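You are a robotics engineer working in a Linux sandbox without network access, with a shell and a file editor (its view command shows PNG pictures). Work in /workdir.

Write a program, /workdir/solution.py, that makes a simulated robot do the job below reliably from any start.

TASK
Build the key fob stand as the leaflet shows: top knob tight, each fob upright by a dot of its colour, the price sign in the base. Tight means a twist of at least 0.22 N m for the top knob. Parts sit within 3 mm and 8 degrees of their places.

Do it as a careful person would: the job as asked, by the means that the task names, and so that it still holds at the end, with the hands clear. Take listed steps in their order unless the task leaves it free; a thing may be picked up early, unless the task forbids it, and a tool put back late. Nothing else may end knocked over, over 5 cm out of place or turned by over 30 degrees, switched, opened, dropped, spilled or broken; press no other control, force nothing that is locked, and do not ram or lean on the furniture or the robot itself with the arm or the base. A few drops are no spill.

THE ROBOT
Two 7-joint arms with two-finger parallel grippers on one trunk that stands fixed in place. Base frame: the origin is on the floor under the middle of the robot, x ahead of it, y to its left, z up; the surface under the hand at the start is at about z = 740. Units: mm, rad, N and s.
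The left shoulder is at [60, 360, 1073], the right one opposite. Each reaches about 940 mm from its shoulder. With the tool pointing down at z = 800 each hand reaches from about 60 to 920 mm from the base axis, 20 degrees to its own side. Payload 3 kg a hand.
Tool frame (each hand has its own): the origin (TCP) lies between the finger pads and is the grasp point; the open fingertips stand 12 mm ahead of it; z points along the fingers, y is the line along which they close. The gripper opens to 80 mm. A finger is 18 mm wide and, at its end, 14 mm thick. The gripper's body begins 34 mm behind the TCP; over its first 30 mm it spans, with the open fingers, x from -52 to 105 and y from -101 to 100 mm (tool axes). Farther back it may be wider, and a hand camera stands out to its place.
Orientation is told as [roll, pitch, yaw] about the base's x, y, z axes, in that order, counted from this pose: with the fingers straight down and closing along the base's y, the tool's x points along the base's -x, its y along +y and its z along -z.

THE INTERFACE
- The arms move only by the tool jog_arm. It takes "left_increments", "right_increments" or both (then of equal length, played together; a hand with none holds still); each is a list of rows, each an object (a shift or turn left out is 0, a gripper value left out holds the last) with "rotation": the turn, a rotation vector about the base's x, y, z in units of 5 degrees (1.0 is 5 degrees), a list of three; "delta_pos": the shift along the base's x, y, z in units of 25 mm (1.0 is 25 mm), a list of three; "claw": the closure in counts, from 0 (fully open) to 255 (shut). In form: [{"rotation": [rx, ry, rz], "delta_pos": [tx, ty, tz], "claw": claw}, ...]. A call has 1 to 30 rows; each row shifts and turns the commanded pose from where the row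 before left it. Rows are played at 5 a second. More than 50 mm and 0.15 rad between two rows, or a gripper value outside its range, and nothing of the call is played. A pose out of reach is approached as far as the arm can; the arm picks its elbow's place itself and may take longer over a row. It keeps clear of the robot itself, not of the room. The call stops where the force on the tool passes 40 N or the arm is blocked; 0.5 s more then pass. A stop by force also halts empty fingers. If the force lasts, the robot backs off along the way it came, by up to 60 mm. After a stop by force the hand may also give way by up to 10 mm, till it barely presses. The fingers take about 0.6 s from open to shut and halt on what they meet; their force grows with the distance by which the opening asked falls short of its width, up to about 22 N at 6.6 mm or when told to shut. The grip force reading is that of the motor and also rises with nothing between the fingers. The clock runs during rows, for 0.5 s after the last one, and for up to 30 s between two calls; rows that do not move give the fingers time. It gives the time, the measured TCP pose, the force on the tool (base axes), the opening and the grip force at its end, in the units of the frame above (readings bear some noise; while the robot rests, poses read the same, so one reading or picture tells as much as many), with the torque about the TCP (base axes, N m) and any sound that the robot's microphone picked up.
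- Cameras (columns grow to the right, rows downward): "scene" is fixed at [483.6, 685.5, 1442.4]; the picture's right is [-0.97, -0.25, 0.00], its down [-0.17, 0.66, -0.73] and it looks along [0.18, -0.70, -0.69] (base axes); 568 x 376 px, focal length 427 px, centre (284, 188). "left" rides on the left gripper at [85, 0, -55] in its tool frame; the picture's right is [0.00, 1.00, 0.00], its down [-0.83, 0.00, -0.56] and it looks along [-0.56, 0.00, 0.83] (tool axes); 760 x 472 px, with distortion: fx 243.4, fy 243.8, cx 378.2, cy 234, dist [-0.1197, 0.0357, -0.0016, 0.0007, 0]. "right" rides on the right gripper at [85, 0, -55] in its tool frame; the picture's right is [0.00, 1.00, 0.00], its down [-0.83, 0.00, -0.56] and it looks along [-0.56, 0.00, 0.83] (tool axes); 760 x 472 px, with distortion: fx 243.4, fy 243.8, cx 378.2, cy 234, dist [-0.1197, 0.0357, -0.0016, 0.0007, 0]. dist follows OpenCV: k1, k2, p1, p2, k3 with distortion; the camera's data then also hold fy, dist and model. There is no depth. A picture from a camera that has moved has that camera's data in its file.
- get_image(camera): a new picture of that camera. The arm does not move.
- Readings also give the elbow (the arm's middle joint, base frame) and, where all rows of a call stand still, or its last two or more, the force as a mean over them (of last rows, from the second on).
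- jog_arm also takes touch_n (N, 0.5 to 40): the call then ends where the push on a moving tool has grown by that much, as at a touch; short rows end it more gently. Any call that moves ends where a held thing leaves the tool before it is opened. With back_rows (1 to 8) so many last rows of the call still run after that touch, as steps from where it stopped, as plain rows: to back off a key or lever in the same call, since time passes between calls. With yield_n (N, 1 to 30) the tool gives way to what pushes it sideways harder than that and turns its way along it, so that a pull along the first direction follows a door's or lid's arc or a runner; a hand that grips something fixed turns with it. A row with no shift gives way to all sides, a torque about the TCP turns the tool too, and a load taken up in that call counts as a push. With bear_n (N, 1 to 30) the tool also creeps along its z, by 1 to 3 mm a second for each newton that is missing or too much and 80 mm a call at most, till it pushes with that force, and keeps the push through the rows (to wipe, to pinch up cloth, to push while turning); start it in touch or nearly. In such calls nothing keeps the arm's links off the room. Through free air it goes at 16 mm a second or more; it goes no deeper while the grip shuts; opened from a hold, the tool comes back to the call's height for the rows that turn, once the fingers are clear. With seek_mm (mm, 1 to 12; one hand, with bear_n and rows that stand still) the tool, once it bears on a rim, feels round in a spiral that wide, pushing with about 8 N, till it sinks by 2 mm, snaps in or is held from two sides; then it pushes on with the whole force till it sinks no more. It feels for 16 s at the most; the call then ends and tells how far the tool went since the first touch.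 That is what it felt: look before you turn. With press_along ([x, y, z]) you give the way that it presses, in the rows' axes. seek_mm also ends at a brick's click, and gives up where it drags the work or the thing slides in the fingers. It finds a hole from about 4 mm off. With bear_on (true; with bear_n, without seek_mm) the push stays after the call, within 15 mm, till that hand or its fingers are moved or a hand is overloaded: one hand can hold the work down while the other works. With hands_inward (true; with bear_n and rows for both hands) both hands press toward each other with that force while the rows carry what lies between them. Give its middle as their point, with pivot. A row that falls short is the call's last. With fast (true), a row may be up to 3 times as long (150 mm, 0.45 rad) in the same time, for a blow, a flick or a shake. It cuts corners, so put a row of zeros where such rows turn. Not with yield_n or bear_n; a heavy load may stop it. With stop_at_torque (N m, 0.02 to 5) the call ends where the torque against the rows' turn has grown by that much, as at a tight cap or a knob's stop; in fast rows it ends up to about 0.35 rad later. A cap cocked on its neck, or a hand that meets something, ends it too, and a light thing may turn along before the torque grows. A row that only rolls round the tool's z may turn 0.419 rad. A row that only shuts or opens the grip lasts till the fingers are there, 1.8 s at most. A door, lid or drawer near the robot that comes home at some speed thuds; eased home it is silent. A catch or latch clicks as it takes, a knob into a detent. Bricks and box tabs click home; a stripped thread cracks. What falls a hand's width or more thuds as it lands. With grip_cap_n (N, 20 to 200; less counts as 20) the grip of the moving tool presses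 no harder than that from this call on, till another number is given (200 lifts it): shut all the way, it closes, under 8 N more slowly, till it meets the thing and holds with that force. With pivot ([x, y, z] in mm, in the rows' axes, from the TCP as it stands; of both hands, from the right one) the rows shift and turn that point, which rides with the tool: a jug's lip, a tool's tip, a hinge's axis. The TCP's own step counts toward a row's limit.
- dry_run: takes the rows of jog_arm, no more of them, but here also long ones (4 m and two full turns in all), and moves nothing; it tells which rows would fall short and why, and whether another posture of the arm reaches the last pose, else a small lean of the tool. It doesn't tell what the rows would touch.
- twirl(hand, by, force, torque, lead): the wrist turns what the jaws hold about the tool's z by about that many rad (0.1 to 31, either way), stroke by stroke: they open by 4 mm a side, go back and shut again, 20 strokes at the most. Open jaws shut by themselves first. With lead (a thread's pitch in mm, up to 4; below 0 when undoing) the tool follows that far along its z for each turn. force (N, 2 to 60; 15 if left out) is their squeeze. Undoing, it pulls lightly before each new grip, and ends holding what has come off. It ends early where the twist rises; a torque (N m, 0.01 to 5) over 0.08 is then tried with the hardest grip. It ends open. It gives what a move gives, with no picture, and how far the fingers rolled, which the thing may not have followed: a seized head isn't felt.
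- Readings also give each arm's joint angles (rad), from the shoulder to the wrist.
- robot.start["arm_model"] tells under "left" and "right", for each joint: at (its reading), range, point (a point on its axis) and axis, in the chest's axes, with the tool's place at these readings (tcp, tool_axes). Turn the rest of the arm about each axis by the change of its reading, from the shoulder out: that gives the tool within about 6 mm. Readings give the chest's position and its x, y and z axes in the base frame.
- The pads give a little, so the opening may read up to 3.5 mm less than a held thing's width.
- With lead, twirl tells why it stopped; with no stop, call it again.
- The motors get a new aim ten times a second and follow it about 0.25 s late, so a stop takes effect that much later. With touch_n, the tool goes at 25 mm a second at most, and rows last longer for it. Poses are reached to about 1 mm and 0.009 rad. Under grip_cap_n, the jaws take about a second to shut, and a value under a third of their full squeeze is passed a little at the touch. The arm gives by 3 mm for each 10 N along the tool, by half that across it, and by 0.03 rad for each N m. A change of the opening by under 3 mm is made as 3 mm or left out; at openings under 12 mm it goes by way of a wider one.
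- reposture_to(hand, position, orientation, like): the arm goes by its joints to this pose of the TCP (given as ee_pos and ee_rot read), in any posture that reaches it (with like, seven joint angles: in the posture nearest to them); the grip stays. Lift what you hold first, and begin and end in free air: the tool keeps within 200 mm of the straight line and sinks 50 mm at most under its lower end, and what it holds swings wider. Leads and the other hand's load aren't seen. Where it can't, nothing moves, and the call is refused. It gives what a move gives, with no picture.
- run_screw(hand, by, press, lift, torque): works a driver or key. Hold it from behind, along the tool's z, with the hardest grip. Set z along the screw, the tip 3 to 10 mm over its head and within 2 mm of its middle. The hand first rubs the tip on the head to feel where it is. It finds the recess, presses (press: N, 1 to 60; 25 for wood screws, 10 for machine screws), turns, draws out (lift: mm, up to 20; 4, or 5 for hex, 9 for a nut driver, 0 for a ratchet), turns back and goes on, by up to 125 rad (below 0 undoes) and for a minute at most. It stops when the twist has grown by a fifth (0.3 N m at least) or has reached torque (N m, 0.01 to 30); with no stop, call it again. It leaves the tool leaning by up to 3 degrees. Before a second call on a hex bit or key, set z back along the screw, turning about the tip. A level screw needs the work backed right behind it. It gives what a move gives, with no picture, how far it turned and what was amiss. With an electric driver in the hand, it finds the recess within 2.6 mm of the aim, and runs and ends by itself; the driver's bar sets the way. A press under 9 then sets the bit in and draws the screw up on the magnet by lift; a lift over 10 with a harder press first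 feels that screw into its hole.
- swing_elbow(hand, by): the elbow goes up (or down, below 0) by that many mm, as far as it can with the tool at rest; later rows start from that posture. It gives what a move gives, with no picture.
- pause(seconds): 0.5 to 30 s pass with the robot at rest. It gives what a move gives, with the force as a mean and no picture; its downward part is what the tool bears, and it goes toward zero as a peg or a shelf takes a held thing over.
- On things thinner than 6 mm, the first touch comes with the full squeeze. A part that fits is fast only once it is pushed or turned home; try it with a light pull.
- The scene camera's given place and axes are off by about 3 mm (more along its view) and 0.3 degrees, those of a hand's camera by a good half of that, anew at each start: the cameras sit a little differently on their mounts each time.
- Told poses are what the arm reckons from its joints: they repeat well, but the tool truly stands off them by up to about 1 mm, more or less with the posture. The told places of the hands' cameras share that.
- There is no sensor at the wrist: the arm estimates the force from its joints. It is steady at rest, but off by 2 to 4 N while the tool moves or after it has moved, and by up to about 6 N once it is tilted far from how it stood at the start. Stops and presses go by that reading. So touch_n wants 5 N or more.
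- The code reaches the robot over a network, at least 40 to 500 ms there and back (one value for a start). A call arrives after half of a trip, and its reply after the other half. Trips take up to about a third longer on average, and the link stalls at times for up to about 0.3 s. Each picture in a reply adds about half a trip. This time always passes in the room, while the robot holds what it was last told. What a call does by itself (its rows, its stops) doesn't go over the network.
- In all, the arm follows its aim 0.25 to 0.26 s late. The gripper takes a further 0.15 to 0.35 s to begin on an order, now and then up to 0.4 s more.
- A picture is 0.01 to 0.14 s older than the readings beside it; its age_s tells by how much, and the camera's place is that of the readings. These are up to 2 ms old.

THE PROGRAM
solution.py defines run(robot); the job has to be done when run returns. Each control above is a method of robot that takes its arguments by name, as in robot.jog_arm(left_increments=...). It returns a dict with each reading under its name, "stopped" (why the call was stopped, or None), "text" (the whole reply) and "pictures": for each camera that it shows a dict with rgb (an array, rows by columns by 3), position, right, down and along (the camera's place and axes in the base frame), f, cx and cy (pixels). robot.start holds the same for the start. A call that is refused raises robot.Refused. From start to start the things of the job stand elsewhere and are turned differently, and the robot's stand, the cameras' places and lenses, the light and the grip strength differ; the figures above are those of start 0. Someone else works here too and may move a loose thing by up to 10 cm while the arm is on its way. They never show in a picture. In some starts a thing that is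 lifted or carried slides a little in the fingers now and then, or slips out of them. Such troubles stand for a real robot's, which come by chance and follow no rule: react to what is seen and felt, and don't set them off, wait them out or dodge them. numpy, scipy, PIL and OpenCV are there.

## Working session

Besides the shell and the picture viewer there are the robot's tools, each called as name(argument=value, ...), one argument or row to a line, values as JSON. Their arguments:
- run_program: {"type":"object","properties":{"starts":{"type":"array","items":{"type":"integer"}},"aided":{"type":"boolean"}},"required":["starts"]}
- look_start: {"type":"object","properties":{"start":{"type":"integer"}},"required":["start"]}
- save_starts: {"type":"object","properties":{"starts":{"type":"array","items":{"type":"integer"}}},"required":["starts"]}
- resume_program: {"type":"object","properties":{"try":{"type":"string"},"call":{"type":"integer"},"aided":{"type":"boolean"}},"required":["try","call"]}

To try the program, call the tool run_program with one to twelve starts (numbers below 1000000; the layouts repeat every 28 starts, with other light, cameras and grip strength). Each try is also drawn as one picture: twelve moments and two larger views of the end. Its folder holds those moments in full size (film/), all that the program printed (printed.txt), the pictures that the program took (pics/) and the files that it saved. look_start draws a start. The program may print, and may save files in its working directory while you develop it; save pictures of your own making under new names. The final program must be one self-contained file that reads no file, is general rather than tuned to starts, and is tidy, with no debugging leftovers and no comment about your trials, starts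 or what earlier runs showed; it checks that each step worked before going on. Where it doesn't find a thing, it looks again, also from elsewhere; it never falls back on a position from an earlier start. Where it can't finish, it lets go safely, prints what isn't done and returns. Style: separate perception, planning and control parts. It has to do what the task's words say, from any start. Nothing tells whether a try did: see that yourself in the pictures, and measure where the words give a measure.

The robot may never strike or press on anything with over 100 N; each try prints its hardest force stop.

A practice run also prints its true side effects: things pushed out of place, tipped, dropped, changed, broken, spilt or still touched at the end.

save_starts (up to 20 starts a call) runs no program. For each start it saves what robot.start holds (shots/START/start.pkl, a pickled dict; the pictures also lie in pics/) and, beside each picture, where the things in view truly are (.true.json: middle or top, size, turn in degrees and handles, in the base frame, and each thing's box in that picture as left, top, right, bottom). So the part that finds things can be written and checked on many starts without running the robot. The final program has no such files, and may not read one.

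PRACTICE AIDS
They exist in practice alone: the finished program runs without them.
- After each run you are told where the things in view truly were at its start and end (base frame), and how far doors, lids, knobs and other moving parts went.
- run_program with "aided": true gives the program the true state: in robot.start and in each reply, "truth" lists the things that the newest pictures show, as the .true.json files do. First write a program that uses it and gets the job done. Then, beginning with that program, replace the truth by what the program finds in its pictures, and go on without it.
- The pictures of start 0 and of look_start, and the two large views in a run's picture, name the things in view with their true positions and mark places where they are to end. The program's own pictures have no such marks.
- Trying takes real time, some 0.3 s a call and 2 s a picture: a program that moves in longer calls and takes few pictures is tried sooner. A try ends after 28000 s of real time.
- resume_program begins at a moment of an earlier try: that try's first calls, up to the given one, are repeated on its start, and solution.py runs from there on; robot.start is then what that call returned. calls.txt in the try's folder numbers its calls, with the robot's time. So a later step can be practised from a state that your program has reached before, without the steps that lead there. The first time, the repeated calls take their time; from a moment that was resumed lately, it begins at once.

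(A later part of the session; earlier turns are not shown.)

```bash
cd /workdir && sed -i 's/| cut -c1-${W:-220}/| cut -d" " -f2,4- | cut -c1-${W:-170}/; s/(\$1>=a \&\& \$1<=b) || \$1!~\/^\[0-9\]\//($1>=a \&\& $1<=b \&\& $1~\/^[0-9]\/)/' dev/lg; dev/lg start44 111 123 a | grep -v "pic [0-9]* l"; echo; for s in 40 41 42 43 44 45 46 47 48 49 50 51; do echo -n "$s: "; awk '/> carry_out/{n=$6" "$7} /> insert/{k=0;on=1} on&&/= feel/{k++} on&&/(> confirm|PRINT)/{printf "%s=%d ", substr(n,1,8),k; on=0}' runs/015_start$s/log.txt; echo; done; grep -h "stopped" runs/015_start*/log.txt | sed -E 's/.*stopped in row [0-9]+ \([a-z ]*\)//' | sort | uniq -c
```

```text
111 jog l 5 {t6.0} [749.7 229.5 959.6] [0.3 14.8 -113.7] F [0.6 -3.3 0.3] Tz 0.03 w 32.7 
111 = feel [751.6 227.8 959.6 0. 14.7 -113.6] -> -0.03
112 jog l 7 {t9} [750.1 229.5 926.7] [0.2 14.8 -113.6] F [1.4 -3.3 0.4] Tz -0.07 w 32.7 
112 = feel [751.6 227.8 926.4 0. 14.7 -113.6] -> 0.27
113 jog l 1 [750.1 230.8 926.4] [0.2 14.8 -113.6] F [0.4 -0.8 -0.2] Tz 0.07 w 47.9 
114 jog l 5 [750.1 230.3 951.8] [0.2 14.8 -113.6] F [-0.1 1.1 -2.2] Tz -0.30 w 47.9 
114 > confirm left small tier
115 jog l 23 [641.9 252.2 1002.1] [0.2 -0.3 -10.8] F [0.6 0.7 -1.] Tz -0.09 w 47.9 
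116 fit sits small tier pic 22 [751.2 230.5 867.7 0.5 0. 95.8] d [-0.23 1.14 0.66 -0.09 0.52 -0.56] sup 0.85 pres 0.95
116 = sits small tier -> True
116 > thread orange sleeve
116 = better_spot [orange sleeve,knob] -> None
117 = choose -> T(left orange sleeve c0.8 pick[500.7 554.3 778. 0. 15. 30.] place[751.4 229.3 935. 0. 15. 36.4] drop0)
117 > carry_out T(left orange sleeve c0.8 pick[500.7 554.3 778. 0. 15. 30.] place[751.4 229.3 935. 0. 15. 36.4] drop0)
117 > reach_for left orange sleeve [0. 0. 38. 0 15. 30.] 32
118 jog l 16 [498.9 556.5 805.8] [-0.1 14.9 29.8] F [-0.2 -0.4 0.1] Tz 0.13 w 47.9 
119 fit refine orange sleeve pic 23 [501.7 555.3 738.9 0. -0.1 0.] d [0.94 1.02 -1.08 0.03 -0.1 0.01] sup 0.61 pres 0.80
120 jog l 1 [499.9 557.4 806.3] [-0.1 14.9 29.8] F [-0.4 -0.1 -0.4] Tz -0.08 w 47.9 
121 jog l 6 {t9} [500. 557.5 777.9] [-0.1 14.9 29.8] F [0.3 0. -0.1] Tz 0.04 w 47.9 
121 = feel [501.7 555.3 776.9 0. 15. 30.] -> 0.98
122 jog l 1 [499.9 557.5 777.8] [-0.1 14.9 29.8] F [0.4 0. -0.2] Tz 0.03 w 32.0 
123 jog l 4 [499.7 557.4 783.8] [-0.1 14.9 29.8] F [0.3 0.1 -0.9] Tz -0.02 w 32.0 

40: short sl=2 large ti=5 long sle=2 small ti=2 orange s=9 knob c1.=1 
41: short sl=2 large ti=2 long sle=3 small ti=2 orange s=2 knob c1.=1 
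42: short sl=2 large ti=2 long sle=2 small ti=3 orange s=2 knob c1.=13 knob c1.=13 knob c1.=1 
43: short sl=4 large ti=2 long sle=13 long sle=14 small ti=8 orange s=2 knob c1.=7 
44: short sl=2 large ti=2 long sle=2 small ti=6 orange s=3 knob c1.=13 knob c2.=13 knob c2.=13 knob c2.=1 
45: short sl=2 large ti=2 long sle=2 small ti=2 orange s=11 knob c0.=3 
46: short sl=2 large ti=4 long sle=2 small ti=4 orange s=2 knob c0.=3 
47: short sl=2 large ti=2 long sle=3 small ti=2 orange s=2 knob c0.=1 
48: short sl=4 large ti=2 long sle=8 small ti=4 orange s=2 knob c0.=1 
49: short sl=2 large ti=2 long sle=2 small ti=14 
50: short sl=2 large ti=2 long sle=2 small ti=2 orange s=4 knob c1.=3 
51: short sl=2 large ti=2 long sle=2 small ti=3 orange s=5 knob c0.=4 
      9     raise Setback(f"the {self.side} arm has not got to its aim ({stopped or 'out of reach'})")
      1  169   525    twi l 0 {'by': 31, 'force': 30, 'torque': 0.2, 'lead': 1.0} [754.8 112.5 961.6] [ -0.1   0.4 -19.1] F [-0.1  0.6  0.5] Tz 0.05 w 53.5 q [ 0.3  0.7  0.1  1.3 -0.   1.1  0. ] the twist at the wrist rose to the torque asked for  ['fingers rolled: 3.648', 'strokes: 4', 'stopped: the twist at the wrist rose to the torque asked for']
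      1  171   453    twi l 0 {'by': 31, 'force': 30, 'torque': 0.2, 'lead': 1.0} [588.9 292.2 956. ] [  0.4   1.1 -11. ] F [ 0.4 -0.3  0.9] Tz 0.04 w 54.8 q [ 0.1  0.1  0.1  2.2 -0.   0.8 -0. ] the twist at the wrist rose to the torque asked for  ['fingers rolled: 3.648', 'strokes: 4', 'stopped: the twist at the wrist rose to the torque asked for']
      1  176   534    twi r 0 {'by': 31, 'force': 30, 'torque': 0.2, 'lead': 1.0} [667.3 -77.  959. ] [ -0.1   0.  125.5] F [-1.8 -1.3  0.7] Tz -0.23 w 53.2 q [ 0.1  0.5  0.4  1.7 -0.3  1.  -1.6] the twist at the wrist rose to the torque asked for  ['fingers rolled: 3.648', 'strokes: 4', 'stopped: the twist at the wrist rose to the torque asked for']
      1  179   491    twi l 0 {'by': 31, 'force': 30, 'torque': 0.2, 'lead': 1.0} [727.9 112.8 959.8] [  0.3  -0.1 -73.5] F [1.2 1.3 2.6] Tz -0.02 w 53.6 q [ 0.2  0.6  0.2  1.5 -0.2  1.1 -0.8] the twist at the wrist rose to the torque asked for  ['fingers rolled: 3.211', 'strokes: 4', 'stopped: the twist at the wrist rose to the torque asked for']
      1  180   506    twi r 0 {'by': 31, 'force': 30, 'torque': 0.2, 'lead': 1.0} [685.5   3.4 957.7] [ -0.1   1.  122.9] F [ 2.1 -0.6  1.3] Tz 0.21 w 53.9 q [ 0.2  0.7  0.4  1.4 -0.3  1.1 -1.4] the twist at the wrist rose to the torque asked for  ['fingers rolled: 3.63', 'strokes: 4', 'stopped: the twist at the wrist rose to the torque asked for']
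      1  190   500    twi r 0 {'by': 31, 'force': 30, 'torque': 0.2, 'lead': 1.0} [712.5  -5.  958.2] [  0.2   1.  122.3] F [-0.9 -0.4 -0.4] Tz 0.05 w 55.6 q [ 0.2  0.8  0.4  1.3 -0.3  1.2 -1.5] the twist at the wrist rose to the torque asked for  ['fingers rolled: 3.63', 'strokes: 4', 'stopped: the twist at the wrist rose to the torque asked for']
      1  229   536    twi l 0 {'by': 31, 'force': 30, 'torque': 0.2, 'lead': 1.0} [728.2  14.1 958.8] [  0.    0.7 -81. ] F [-2.4 -1.2 -1.3] Tz -0.20 w 54.4 q [ 0.3  0.8  0.2  1.2 -0.2  1.2 -0.9] the twist at the wrist rose to the torque asked for  ['fingers rolled: 3.211', 'strokes: 4', 'stopped: the twist at the wrist rose to the torque asked for']
      1  297   696    twi l 0 {'by': 31, 'force': 30, 'torque': 0.2, 'lead': 1.0} [715.9 306.2 967.1] [  0.1   1.3 176.4] F [-1.1 -0.5  0.1] Tz 0.22 w 0.0 q [-0.8  0.8  1.1  1.7 -0.8  1.1 -2.7] the grip shut on nothing  ['stops so far: 1, the hardest at 41 N', 'fingers rolled: 9.617', 'strokes: 6', 'stopped: the grip shut on nothing']
      1  324   739    twi l 0 {'by': 31, 'force': 30, 'torque': 0.2, 'lead': 1.0} [716.3 304.4 966.9] [  -0.1    0.  -137.4] F [-0.8 -0.1  0.3] Tz 0.01 w 0.0 q [-0.7  0.7  1.   1.7 -0.6  1.1 -2. ] the jaws are shut, and hold nothing  ['stops so far: 1, the hardest at 41 N', 'fingers rolled: 0.0', 'strokes: 0', 'stopped: the jaws are shut, and hold nothing']
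      1  335   717    twi l 0 {'by': 31, 'force': 30, 'torque': 0.2, 'lead': 1.0} [719.3 109.7 955.2] [  0.   -0.1 -71.8] F [-0.3  0.   0.4] Tz 0.24 w 54.9 q [ 0.2  0.6  0.2  1.5 -0.2  1.  -0.8] the twist at the wrist rose to the torque asked for  ['fingers rolled: 4.538', 'strokes: 4', 'stopped: the twist at the wrist rose to the torque asked for']
      1  351   782    twi l 0 {'by': 31, 'force': 30, 'torque': 0.2, 'lead': 1.0} [716.5 304.4 966.8] [   0.1   -0.1 -137.4] F [-0.9 -0.5 -0.8] Tz 0.09 w 0.2 q [-0.7  0.6  0.9  1.7 -0.6  1.1 -2. ] the jaws are shut, and hold nothing  ['stops so far: 1, the hardest at 41 N', 'fingers rolled: 0.0', 'strokes: 0', 'stopped: the jaws are shut, and hold nothing']
      1  378   824    twi l 0 {'by': 31, 'force': 30, 'torque': 0.2, 'lead': 1.0} [717.7 304.5 966.6] [  -0.3    0.1 -137.2] F [-0.8 -0.6 -1.3] Tz 0.05 w 0.0 q [-0.6  0.6  0.9  1.7 -0.5  1.1 -2. ] the jaws are shut, and hold nothing  ['stops so far: 1, the hardest at 41 N', 'fingers rolled: 0.0', 'strokes: 0', 'stopped: the jaws are shut, and hold nothing']
     12 : the force on the tool changed by as much as was asked; the commanded pose now   
    111 : the force on the tool changed by as much as was asked; the commanded pose now l  
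    247 : the force on the tool changed by as much as was asked; the commanded pose now li  
      1 : the force on the tool passed its limit at 41 N (the readings are from after the   
      3 : the held thing left the tool; the commanded pose is now the measured one  
      3 : the held thing left the tool; the commanded pose is now the measured one thud 
```

```bash
cd /workdir && wc -l src/* dev/* && cat src/a_model*
```

```text
   344 src/a_model.py
   428 src/b_perception.py
   383 src/c_planning.py
   140 src/d_control.py
   282 src/e_job.py
    38 dev/ba1.py
    32 dev/ba2.py
     4 dev/build.sh
    42 dev/col.py
    29 dev/ex1.py
    40 dev/ex2.py
    32 dev/ex3.py
    14 dev/ex4.py
    25 dev/ex5.py
     6 dev/ex6.py
     9 dev/ex7.py
    49 dev/ex8.py
    13 dev/ex9.py
    51 dev/exlib.py
     4 dev/lg
    20 dev/skip.py
     8 dev/t1.py
    23 dev/t10.py
    19 dev/t11.py
    10 dev/t12.py
    19 dev/t2.py
    46 dev/t3.py
    41 dev/t4.py
    10 dev/t5.py
    18 dev/t6.py
    10 dev/t7.py
    11 dev/t8.py
     5 dev/t9.py
    83 dev/trace.py
    48 dev/u.py
    52 dev/w.py
  2388 total
"""Builds the key fob stand of the leaflet with two arms and their hand cameras.

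Sections: geometry, model of the parts, perception, planning, control, the job.
Lengths are in mm, angles in degrees, poses are 4 x 4 matrices in the base frame.
"""
import itertools
from dataclasses import dataclass, field
from functools import cached_property, lru_cache

import cv2
import numpy as np
from scipy import ndimage
from scipy.spatial.transform import Rotation

# =============================================================================
# Geometry
# =============================================================================

UP = np.array([0.0, 0.0, 1.0])


def shift(x=0.0, y=0.0, z=0.0):
    pose = np.eye(4)
    pose[:3, 3] = x, y, z
    return pose


def turn(axis, angle):
    i, j = {"x": (1, 2), "y": (2, 0), "z": (0, 1)}[axis]
    cos, sin = np.cos(np.radians(angle)), np.sin(np.radians(angle))
    pose = np.eye(4)
    pose[[i, i, j, j], [i, j, i, j]] = cos, -sin, sin, cos
    return pose


def motion(step):
    """The pose for a shift (first three numbers) and a rotation vector (last three)."""
    pose = shift(*step[:3])
    pose[:3, :3] = Rotation.from_rotvec(step[3:], degrees=True).as_matrix()
    return pose


def step_between(start, end):
    """Shift and rotation vector, in base axes, that lead from one pose to another."""
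    spin = Rotation.from_matrix(end[:3, :3] @ start[:3, :3].T).as_rotvec(degrees=True)
    return end[:3, 3] - start[:3, 3], spin


def raised(pose, height):
    return shift(z=height) @ pose


def apply(pose, points):
    return points @ pose[:3, :3].T + pose[:3, 3]


def inverse(pose):
    return np.linalg.inv(pose)


def length(vectors):
    return np.sqrt(np.einsum("...i,...i", vectors, vectors))


def unit(vectors):
    return vectors / np.maximum(length(vectors), 1e-9)[..., None]


def wrap(angle, period=360.0):
    return (angle + period / 2) % period - period / 2


def bearing(vectors):
    return np.degrees(np.arctan2(vectors[..., 1], vectors[..., 0]))


def tilt(pose):
    return np.degrees(np.arccos(np.clip(pose[2, 2], -1, 1)))


# =============================================================================
# Model of the parts and of the hand
# =============================================================================

TABLE_Z = 740.0

# Mean and spread of (log brightness, log red/green, log green/blue), relative to the table top.
TONES = {
    "table": ((0.0, 0.0, 0.0), (0.5, 0.06, 0.07)),
    "pad": ((-1.2, 0.05, 0.08), (0.4, 0.06, 0.07)),
    "white": ((0.8, 0.07, 0.1), (0.25, 0.06, 0.06)),
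    "walnut": ((-0.6, 0.33, 0.25), (0.5, 0.09, 0.09)),
    "beech": ((0.1, 0.22, 0.36), (0.55, 0.06, 0.09)),
    "orange": ((-0.4, 0.66, 0.65), (0.55, 0.13, 0.2)),
    "yellow": ((-0.2, 0.3, 1.2), (0.55, 0.1, 0.35)),
    "red": ((-0.5, 0.85, 0.2), (0.6, 0.25, 0.12)),
    "blue": ((-0.4, -0.25, -0.38), (0.6, 0.17, 0.16)),
    "green": ((-0.4, -0.35, 0.48), (0.6, 0.22, 0.15)),
    "bore": ((-2.1, 0.4, 0.3), (0.4, 0.25, 0.3)),
    "slot": ((-0.9, 0.28, 0.46), (0.3, 0.06, 0.09)),
}
COLOURS = list(TONES)
TONE_MEANS = np.array([mean for mean, _ in TONES.values()], np.float32)
TONE_SPREADS = np.array([spread for _, spread in TONES.values()], np.float32)
TABLE = COLOURS.index("table")
PLAIN = [COLOURS.index(name) for name in ("table", "pad")]
HOLLOW = [COLOURS.index(name) for name in ("bore", "slot")]
UNKNOWN = -1


@dataclass(eq=False)
class Solid:
    """A box, or a cylinder about its z axis. One without thickness is a mark on a surface."""
    frame: np.ndarray
    half: np.ndarray
    colour: int
    round: bool

    @property
    def is_mark(self):
        return self.half[2] < 0.1

    def edges(self, spacing, eye=None):
        """Points and tangents along the edges, and along the outline as seen from `eye`."""
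        points, tangents = [], []

        def line(middle, axis):
            count = int(np.clip(2 * self.half[axis] / spacing, 1, 60))
            along = np.outer((np.arange(count) + 0.5) * 2 / count - 1, np.eye(3)[axis])
            points.append(middle + along * self.half)
            tangents.append(np.tile(np.eye(3)[axis], (count, 1)))

        ends = (0,) if self.is_mark else (-1, 1)
        if self.round:
            radius = self.half[0]
            count = 4 * int(np.clip(np.pi * radius / 2 / spacing, 2, 40))
            angles = np.arange(count) * 2 * np.pi / count
            ring = np.c_[np.cos(angles), np.sin(angles), 0 * angles]
            for end in ends:
                points.append(radius * ring + end * self.half[2] * UP)
                tangents.append(np.cross(UP, ring))
            if eye is not None:
                eye = apply(inverse(self.frame), eye)
                aside = np.arccos(radius / max(length(eye[:2]), radius))
                angles = np.arctan2(eye[1], eye[0]) + np.array([-aside, aside])
            for angle in angles if self.half[2] > spacing else ():
                line(radius * np.array([np.cos(angle), np.sin(angle), 0]), 2)
        else:
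            for side, end in itertools.product((-1, 1), ends):
                line(self.half * (0, side, end), 0)
                line(self.half * (side, 0, end), 1)
                if end:
                    line(self.half * (side, end, 0), 2)
        return apply(self.frame, np.vstack(points)), np.vstack(tangents) @ self.frame[:3, :3].T

    def surface(self, spacing):
        ticks = [np.linspace(-1, 1, int(2 * half / spacing) + 2) for half in self.half]
        cube = np.stack(np.meshgrid(*ticks), -1).reshape(-1, 3)
        cube = cube[np.abs(cube).max(1) == 1]
        if self.round:
            cube[:, :2] = unit(cube[:, :2]) * np.abs(cube[:, :2]).max(1, keepdims=True)
        return apply(self.frame, cube * self.half)


def box(colour, xs, ys, zs, frame=np.eye(4), round=False):
    """Each extent is a (low, high) pair, or a size that is centred on zero."""
    spans = np.array([(-s / 2, s / 2) if np.isscalar(s) else sorted(s) for s in (xs, ys, zs)], float)
    colour = UNKNOWN if colour is None else COLOURS.index(colour)
    return Solid(frame @ shift(*spans.mean(1)), np.ptp(spans, axis=1) / 2, colour, round)


def cylinder(colour, diameter, zs, frame=np.eye(4)):
    return box(colour, diameter, diameter, zs, frame, round=True)


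def mark(z):
    return z - 0.05, z + 0.05


@dataclass(eq=False)
class Body:
    """A rigid thing. Its origin is under its middle, and z is up when it stands as it should."""
    name: str
    solids: list
    height: float = 0.0
    symmetry: float = 360.0    # it looks the same after this turn about z; 0 for round things
    reversible: bool = False   # it looks the same upside down
    grip_width: float = 0.0
    grip_height: float = 0.0
    delicacy: float = 1.0      # how much it matters that it is set down gently
    pose: np.ndarray = field(default_factory=shift)
    riders: list = field(default_factory=list)

    def family(self):
        return [self] + [body for rider in self.riders for body in rider.family()]

    def move_to(self, pose):
        change = pose @ inverse(self.pose)
        for body in self.family():
            body.pose = change @ body.pose

    def surface(self, spacing):
        return apply(self.pose, np.vstack([solid.surface(spacing) for solid in self.solids if not solid.is_mark]))

    @property
    def middle(self):
        return apply(self.pose, UP * self.height / 2)


BASE_THICKNESS, POST_TOP, STUD_TOP, KNOB_THREAD = 24.0, 200.0, 215.0, 6.0
DISC_THICKNESS, SLOT_DEPTH = 16.0, 12.0
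RACK_THICKNESS, RACK_FLOOR = 14.0, 4.0
SIGN_SLOT = shift(x=-118.0, z=BASE_THICKNESS - SLOT_DEPTH)
UPRIGHT_DISC = turn("y", 90)
# Colour: tier, distance of the slots from the post, distance of the dots, bearing of the first.
FOB_PLACES = {
    "red": ("large tier", 76.0, 64.0, 0),
    "blue": ("large tier", 76.0, 64.0, 45),
    "green": ("small tier", 40.0, 28.0, 0),
}


def make_base():
    """The origin is under the post, and the sign's slot lies toward -x."""
    return Body("base", [
        box("walnut", (-135, 75), 150, (0, BASE_THICKNESS)),
        box("bore", 7.7, 51, mark(SLOT_DEPTH), SIGN_SLOT),
        box("beech", 14, 14, (BASE_THICKNESS, POST_TOP)),
        cylinder(None, 6, (POST_TOP, STUD_TOP)),
    ], STUD_TOP, grip_width=14, grip_height=POST_TOP - 16)


def make_sleeve(name, colour, height):
    solids = [cylinder(colour, 32, (0, height))] + [cylinder("bore", 20.1, mark(z)) for z in (0, height)]
    return Body(name, solids, height, symmetry=0, reversible=True, grip_width=32,
                grip_height=max(height - 6, 18))


def make_tier(name, diameter):
    solids = [cylinder("beech", diameter, (0, DISC_THICKNESS)),
              cylinder("beech", 34, (DISC_THICKNESS, 30)),
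              box("slot", 14.5, 14.5, mark(30))]
    for colour, (tier, slot, dot, first) in FOB_PLACES.items():
        for angle in range(first, 360, 90) if tier == name else ():
            solids.append(box("slot", 7.7, 29, mark(DISC_THICKNESS), turn("z", angle) @ shift(slot)))
            solids.append(cylinder(colour, 9, mark(DISC_THICKNESS), turn("z", angle) @ shift(dot)))
    return Body(name, solids, 30, symmetry=90, grip_width=34, grip_height=32, delicacy=3)


def make_knob():
    solids = [cylinder("walnut", 36, (1, 22)), cylinder("walnut", 33, (0, 24))]
    return Body("knob", solids, 24, symmetry=0, grip_width=36, grip_height=17)


def make_fob(colour):
    """Like the sign, it faces along x."""
    return Body(f"{colour} fob", [
        box(colour, 7, 28, (0, 32)),
        cylinder(colour, 28, 7, shift(z=32) @ UPRIGHT_DISC),
        cylinder(None, 21, 2.5, shift(z=57.5) @ UPRIGHT_DISC),
    ], 68, symmetry=180, grip_width=28, grip_height=39)


def make_rack():
    rack = Body("rack", [box("beech", 156, 180, (0, RACK_THICKNESS))], RACK_THICKNESS, pose=np.eye(4))
    for (column, colour), row in itertools.product(enumerate(FOB_PLACES), range(4)):
        fob = make_fob(colour)
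        fob.pose = shift(40 * row - 60, 62 - 62 * column, RACK_FLOOR)
        rack.riders.append(fob)
    return rack


def make_holder():
    sign = Body("sign", [box("yellow", 7, 50, (0, 40))], 40, symmetry=180, grip_width=50, grip_height=34,
                pose=shift(z=RACK_FLOOR))
    return Body("holder", [box("beech", 36, 72, (0, RACK_THICKNESS))], RACK_THICKNESS, symmetry=180,
                pose=np.eye(4), riders=[sign])


def make_hand(opening, pose=np.eye(4)):
    """The gripper with its camera and the arm's last link, in the tool frame."""
    gap = opening / 2
    solids = [box(None, 42, 206, (-100, -34)),
              box(None, (-52, -21), 36, (-80, -46)),
              box(None, (77, 113), 28, (-83, -49)),
              box(None, (21, 55), 28, (-100, -80)),
              box(None, (55, 80), 28, (-92, -68)),
              cylinder(None, 92, (-260, -105)),
              box(None, 70, (0, 100), (-165, -120)),
              box(None, 40, (-100, 0), (-125, -100))]
    for side in (-1, 1):
        solids.append(box(None, 18, (side * gap, side * (gap + 14)), (-10, 12)))
        solids.append(box(None, 21, (side * (gap + 3), side * (gap + 27)), (-34, -10)))
    return Body("hand", solids, pose=pose)


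def make_pads(opening, pose):
    """The camera's side of the dark finger pads; their uneven faces and their roots are masked."""
    gap, solids = opening / 2, []
    for side in (-1, 1):
        solids.append(box("pad", (0, 8.75), (side * (gap + 0.5), side * (gap + 9.4)), (-7, 9.5)))
        solids.append(box(None, 19, (side * (gap - 1), side * (gap + 1.5)), (-8, 10)))
        solids.append(box(None, 19, (side * (gap - 1), side * (gap + 14)), (-10, -4)))
    return Body("pads", solids, pose=pose)


class Scene:
    """The solids of some bodies where they stand now, for casting rays and taking distances."""

    def __init__(self, bodies):
        self.solids = [solid for body in bodies for solid in body.solids]
        frames = np.array([body.pose @ solid.frame for body in bodies for solid in body.solids])
        self.axes, self.centres = frames[:, :3, :3], frames[:, :3, 3]
        self.half = np.array([solid.half for solid in self.solids])
        self.round = np.array([solid.round for solid in self.solids])
        self.colours = np.array([solid.colour for solid in self.solids] + [TABLE])

    def cast(self, origin, directions):
        """Depth and index of the solid that each ray meets first; -1 stands for the table behind."""
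        toward = self.centres - origin
        near = (toward @ directions.T) ** 2 > (length(toward) ** 2 - length(self.half) ** 2)[:, None]
        solid, ray = np.nonzero(near)
        start = np.einsum("sji,sj->si", self.axes, -toward)[solid]
        heading = np.einsum("kji,kj->ki", self.axes[solid], directions[ray]) + 1e-12
        half, round = self.half[solid], self.round[solid]
        middle, spread = -start / heading, half / np.abs(heading)
        speed = (heading[round, :2] ** 2).sum(1)
        closest = -(start[round, :2] * heading[round, :2]).sum(1) / speed
        chord = closest ** 2 - ((start[round, :2] ** 2).sum(1) - half[round, 0] ** 2) / speed
        middle[round, :2] = closest[:, None]
        spread[round, :2] = (np.sign(chord) * np.sqrt(np.abs(chord)))[:, None]
        entry, leave = (middle - spread).max(1), (middle + spread).min(1)
        hits = np.flatnonzero((entry > 0) & (entry < leave))
        hits = hits[np.argsort(-entry[hits])]
        depth, first = np.full(len(directions), np.inf), np.full(len(directions), -1)
        depth[ray[hits]], first[ray[hits]] = entry[hits], solid[hits]
        return depth, first

    def covers(self, point, margin=5.0):
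        local = np.einsum("sji,sj->si", self.axes, point - self.centres)
        local[self.round, :2] = length(local[self.round, :2])[:, None]
        return bool((np.abs(local) < self.half + margin).all(1).any())
```

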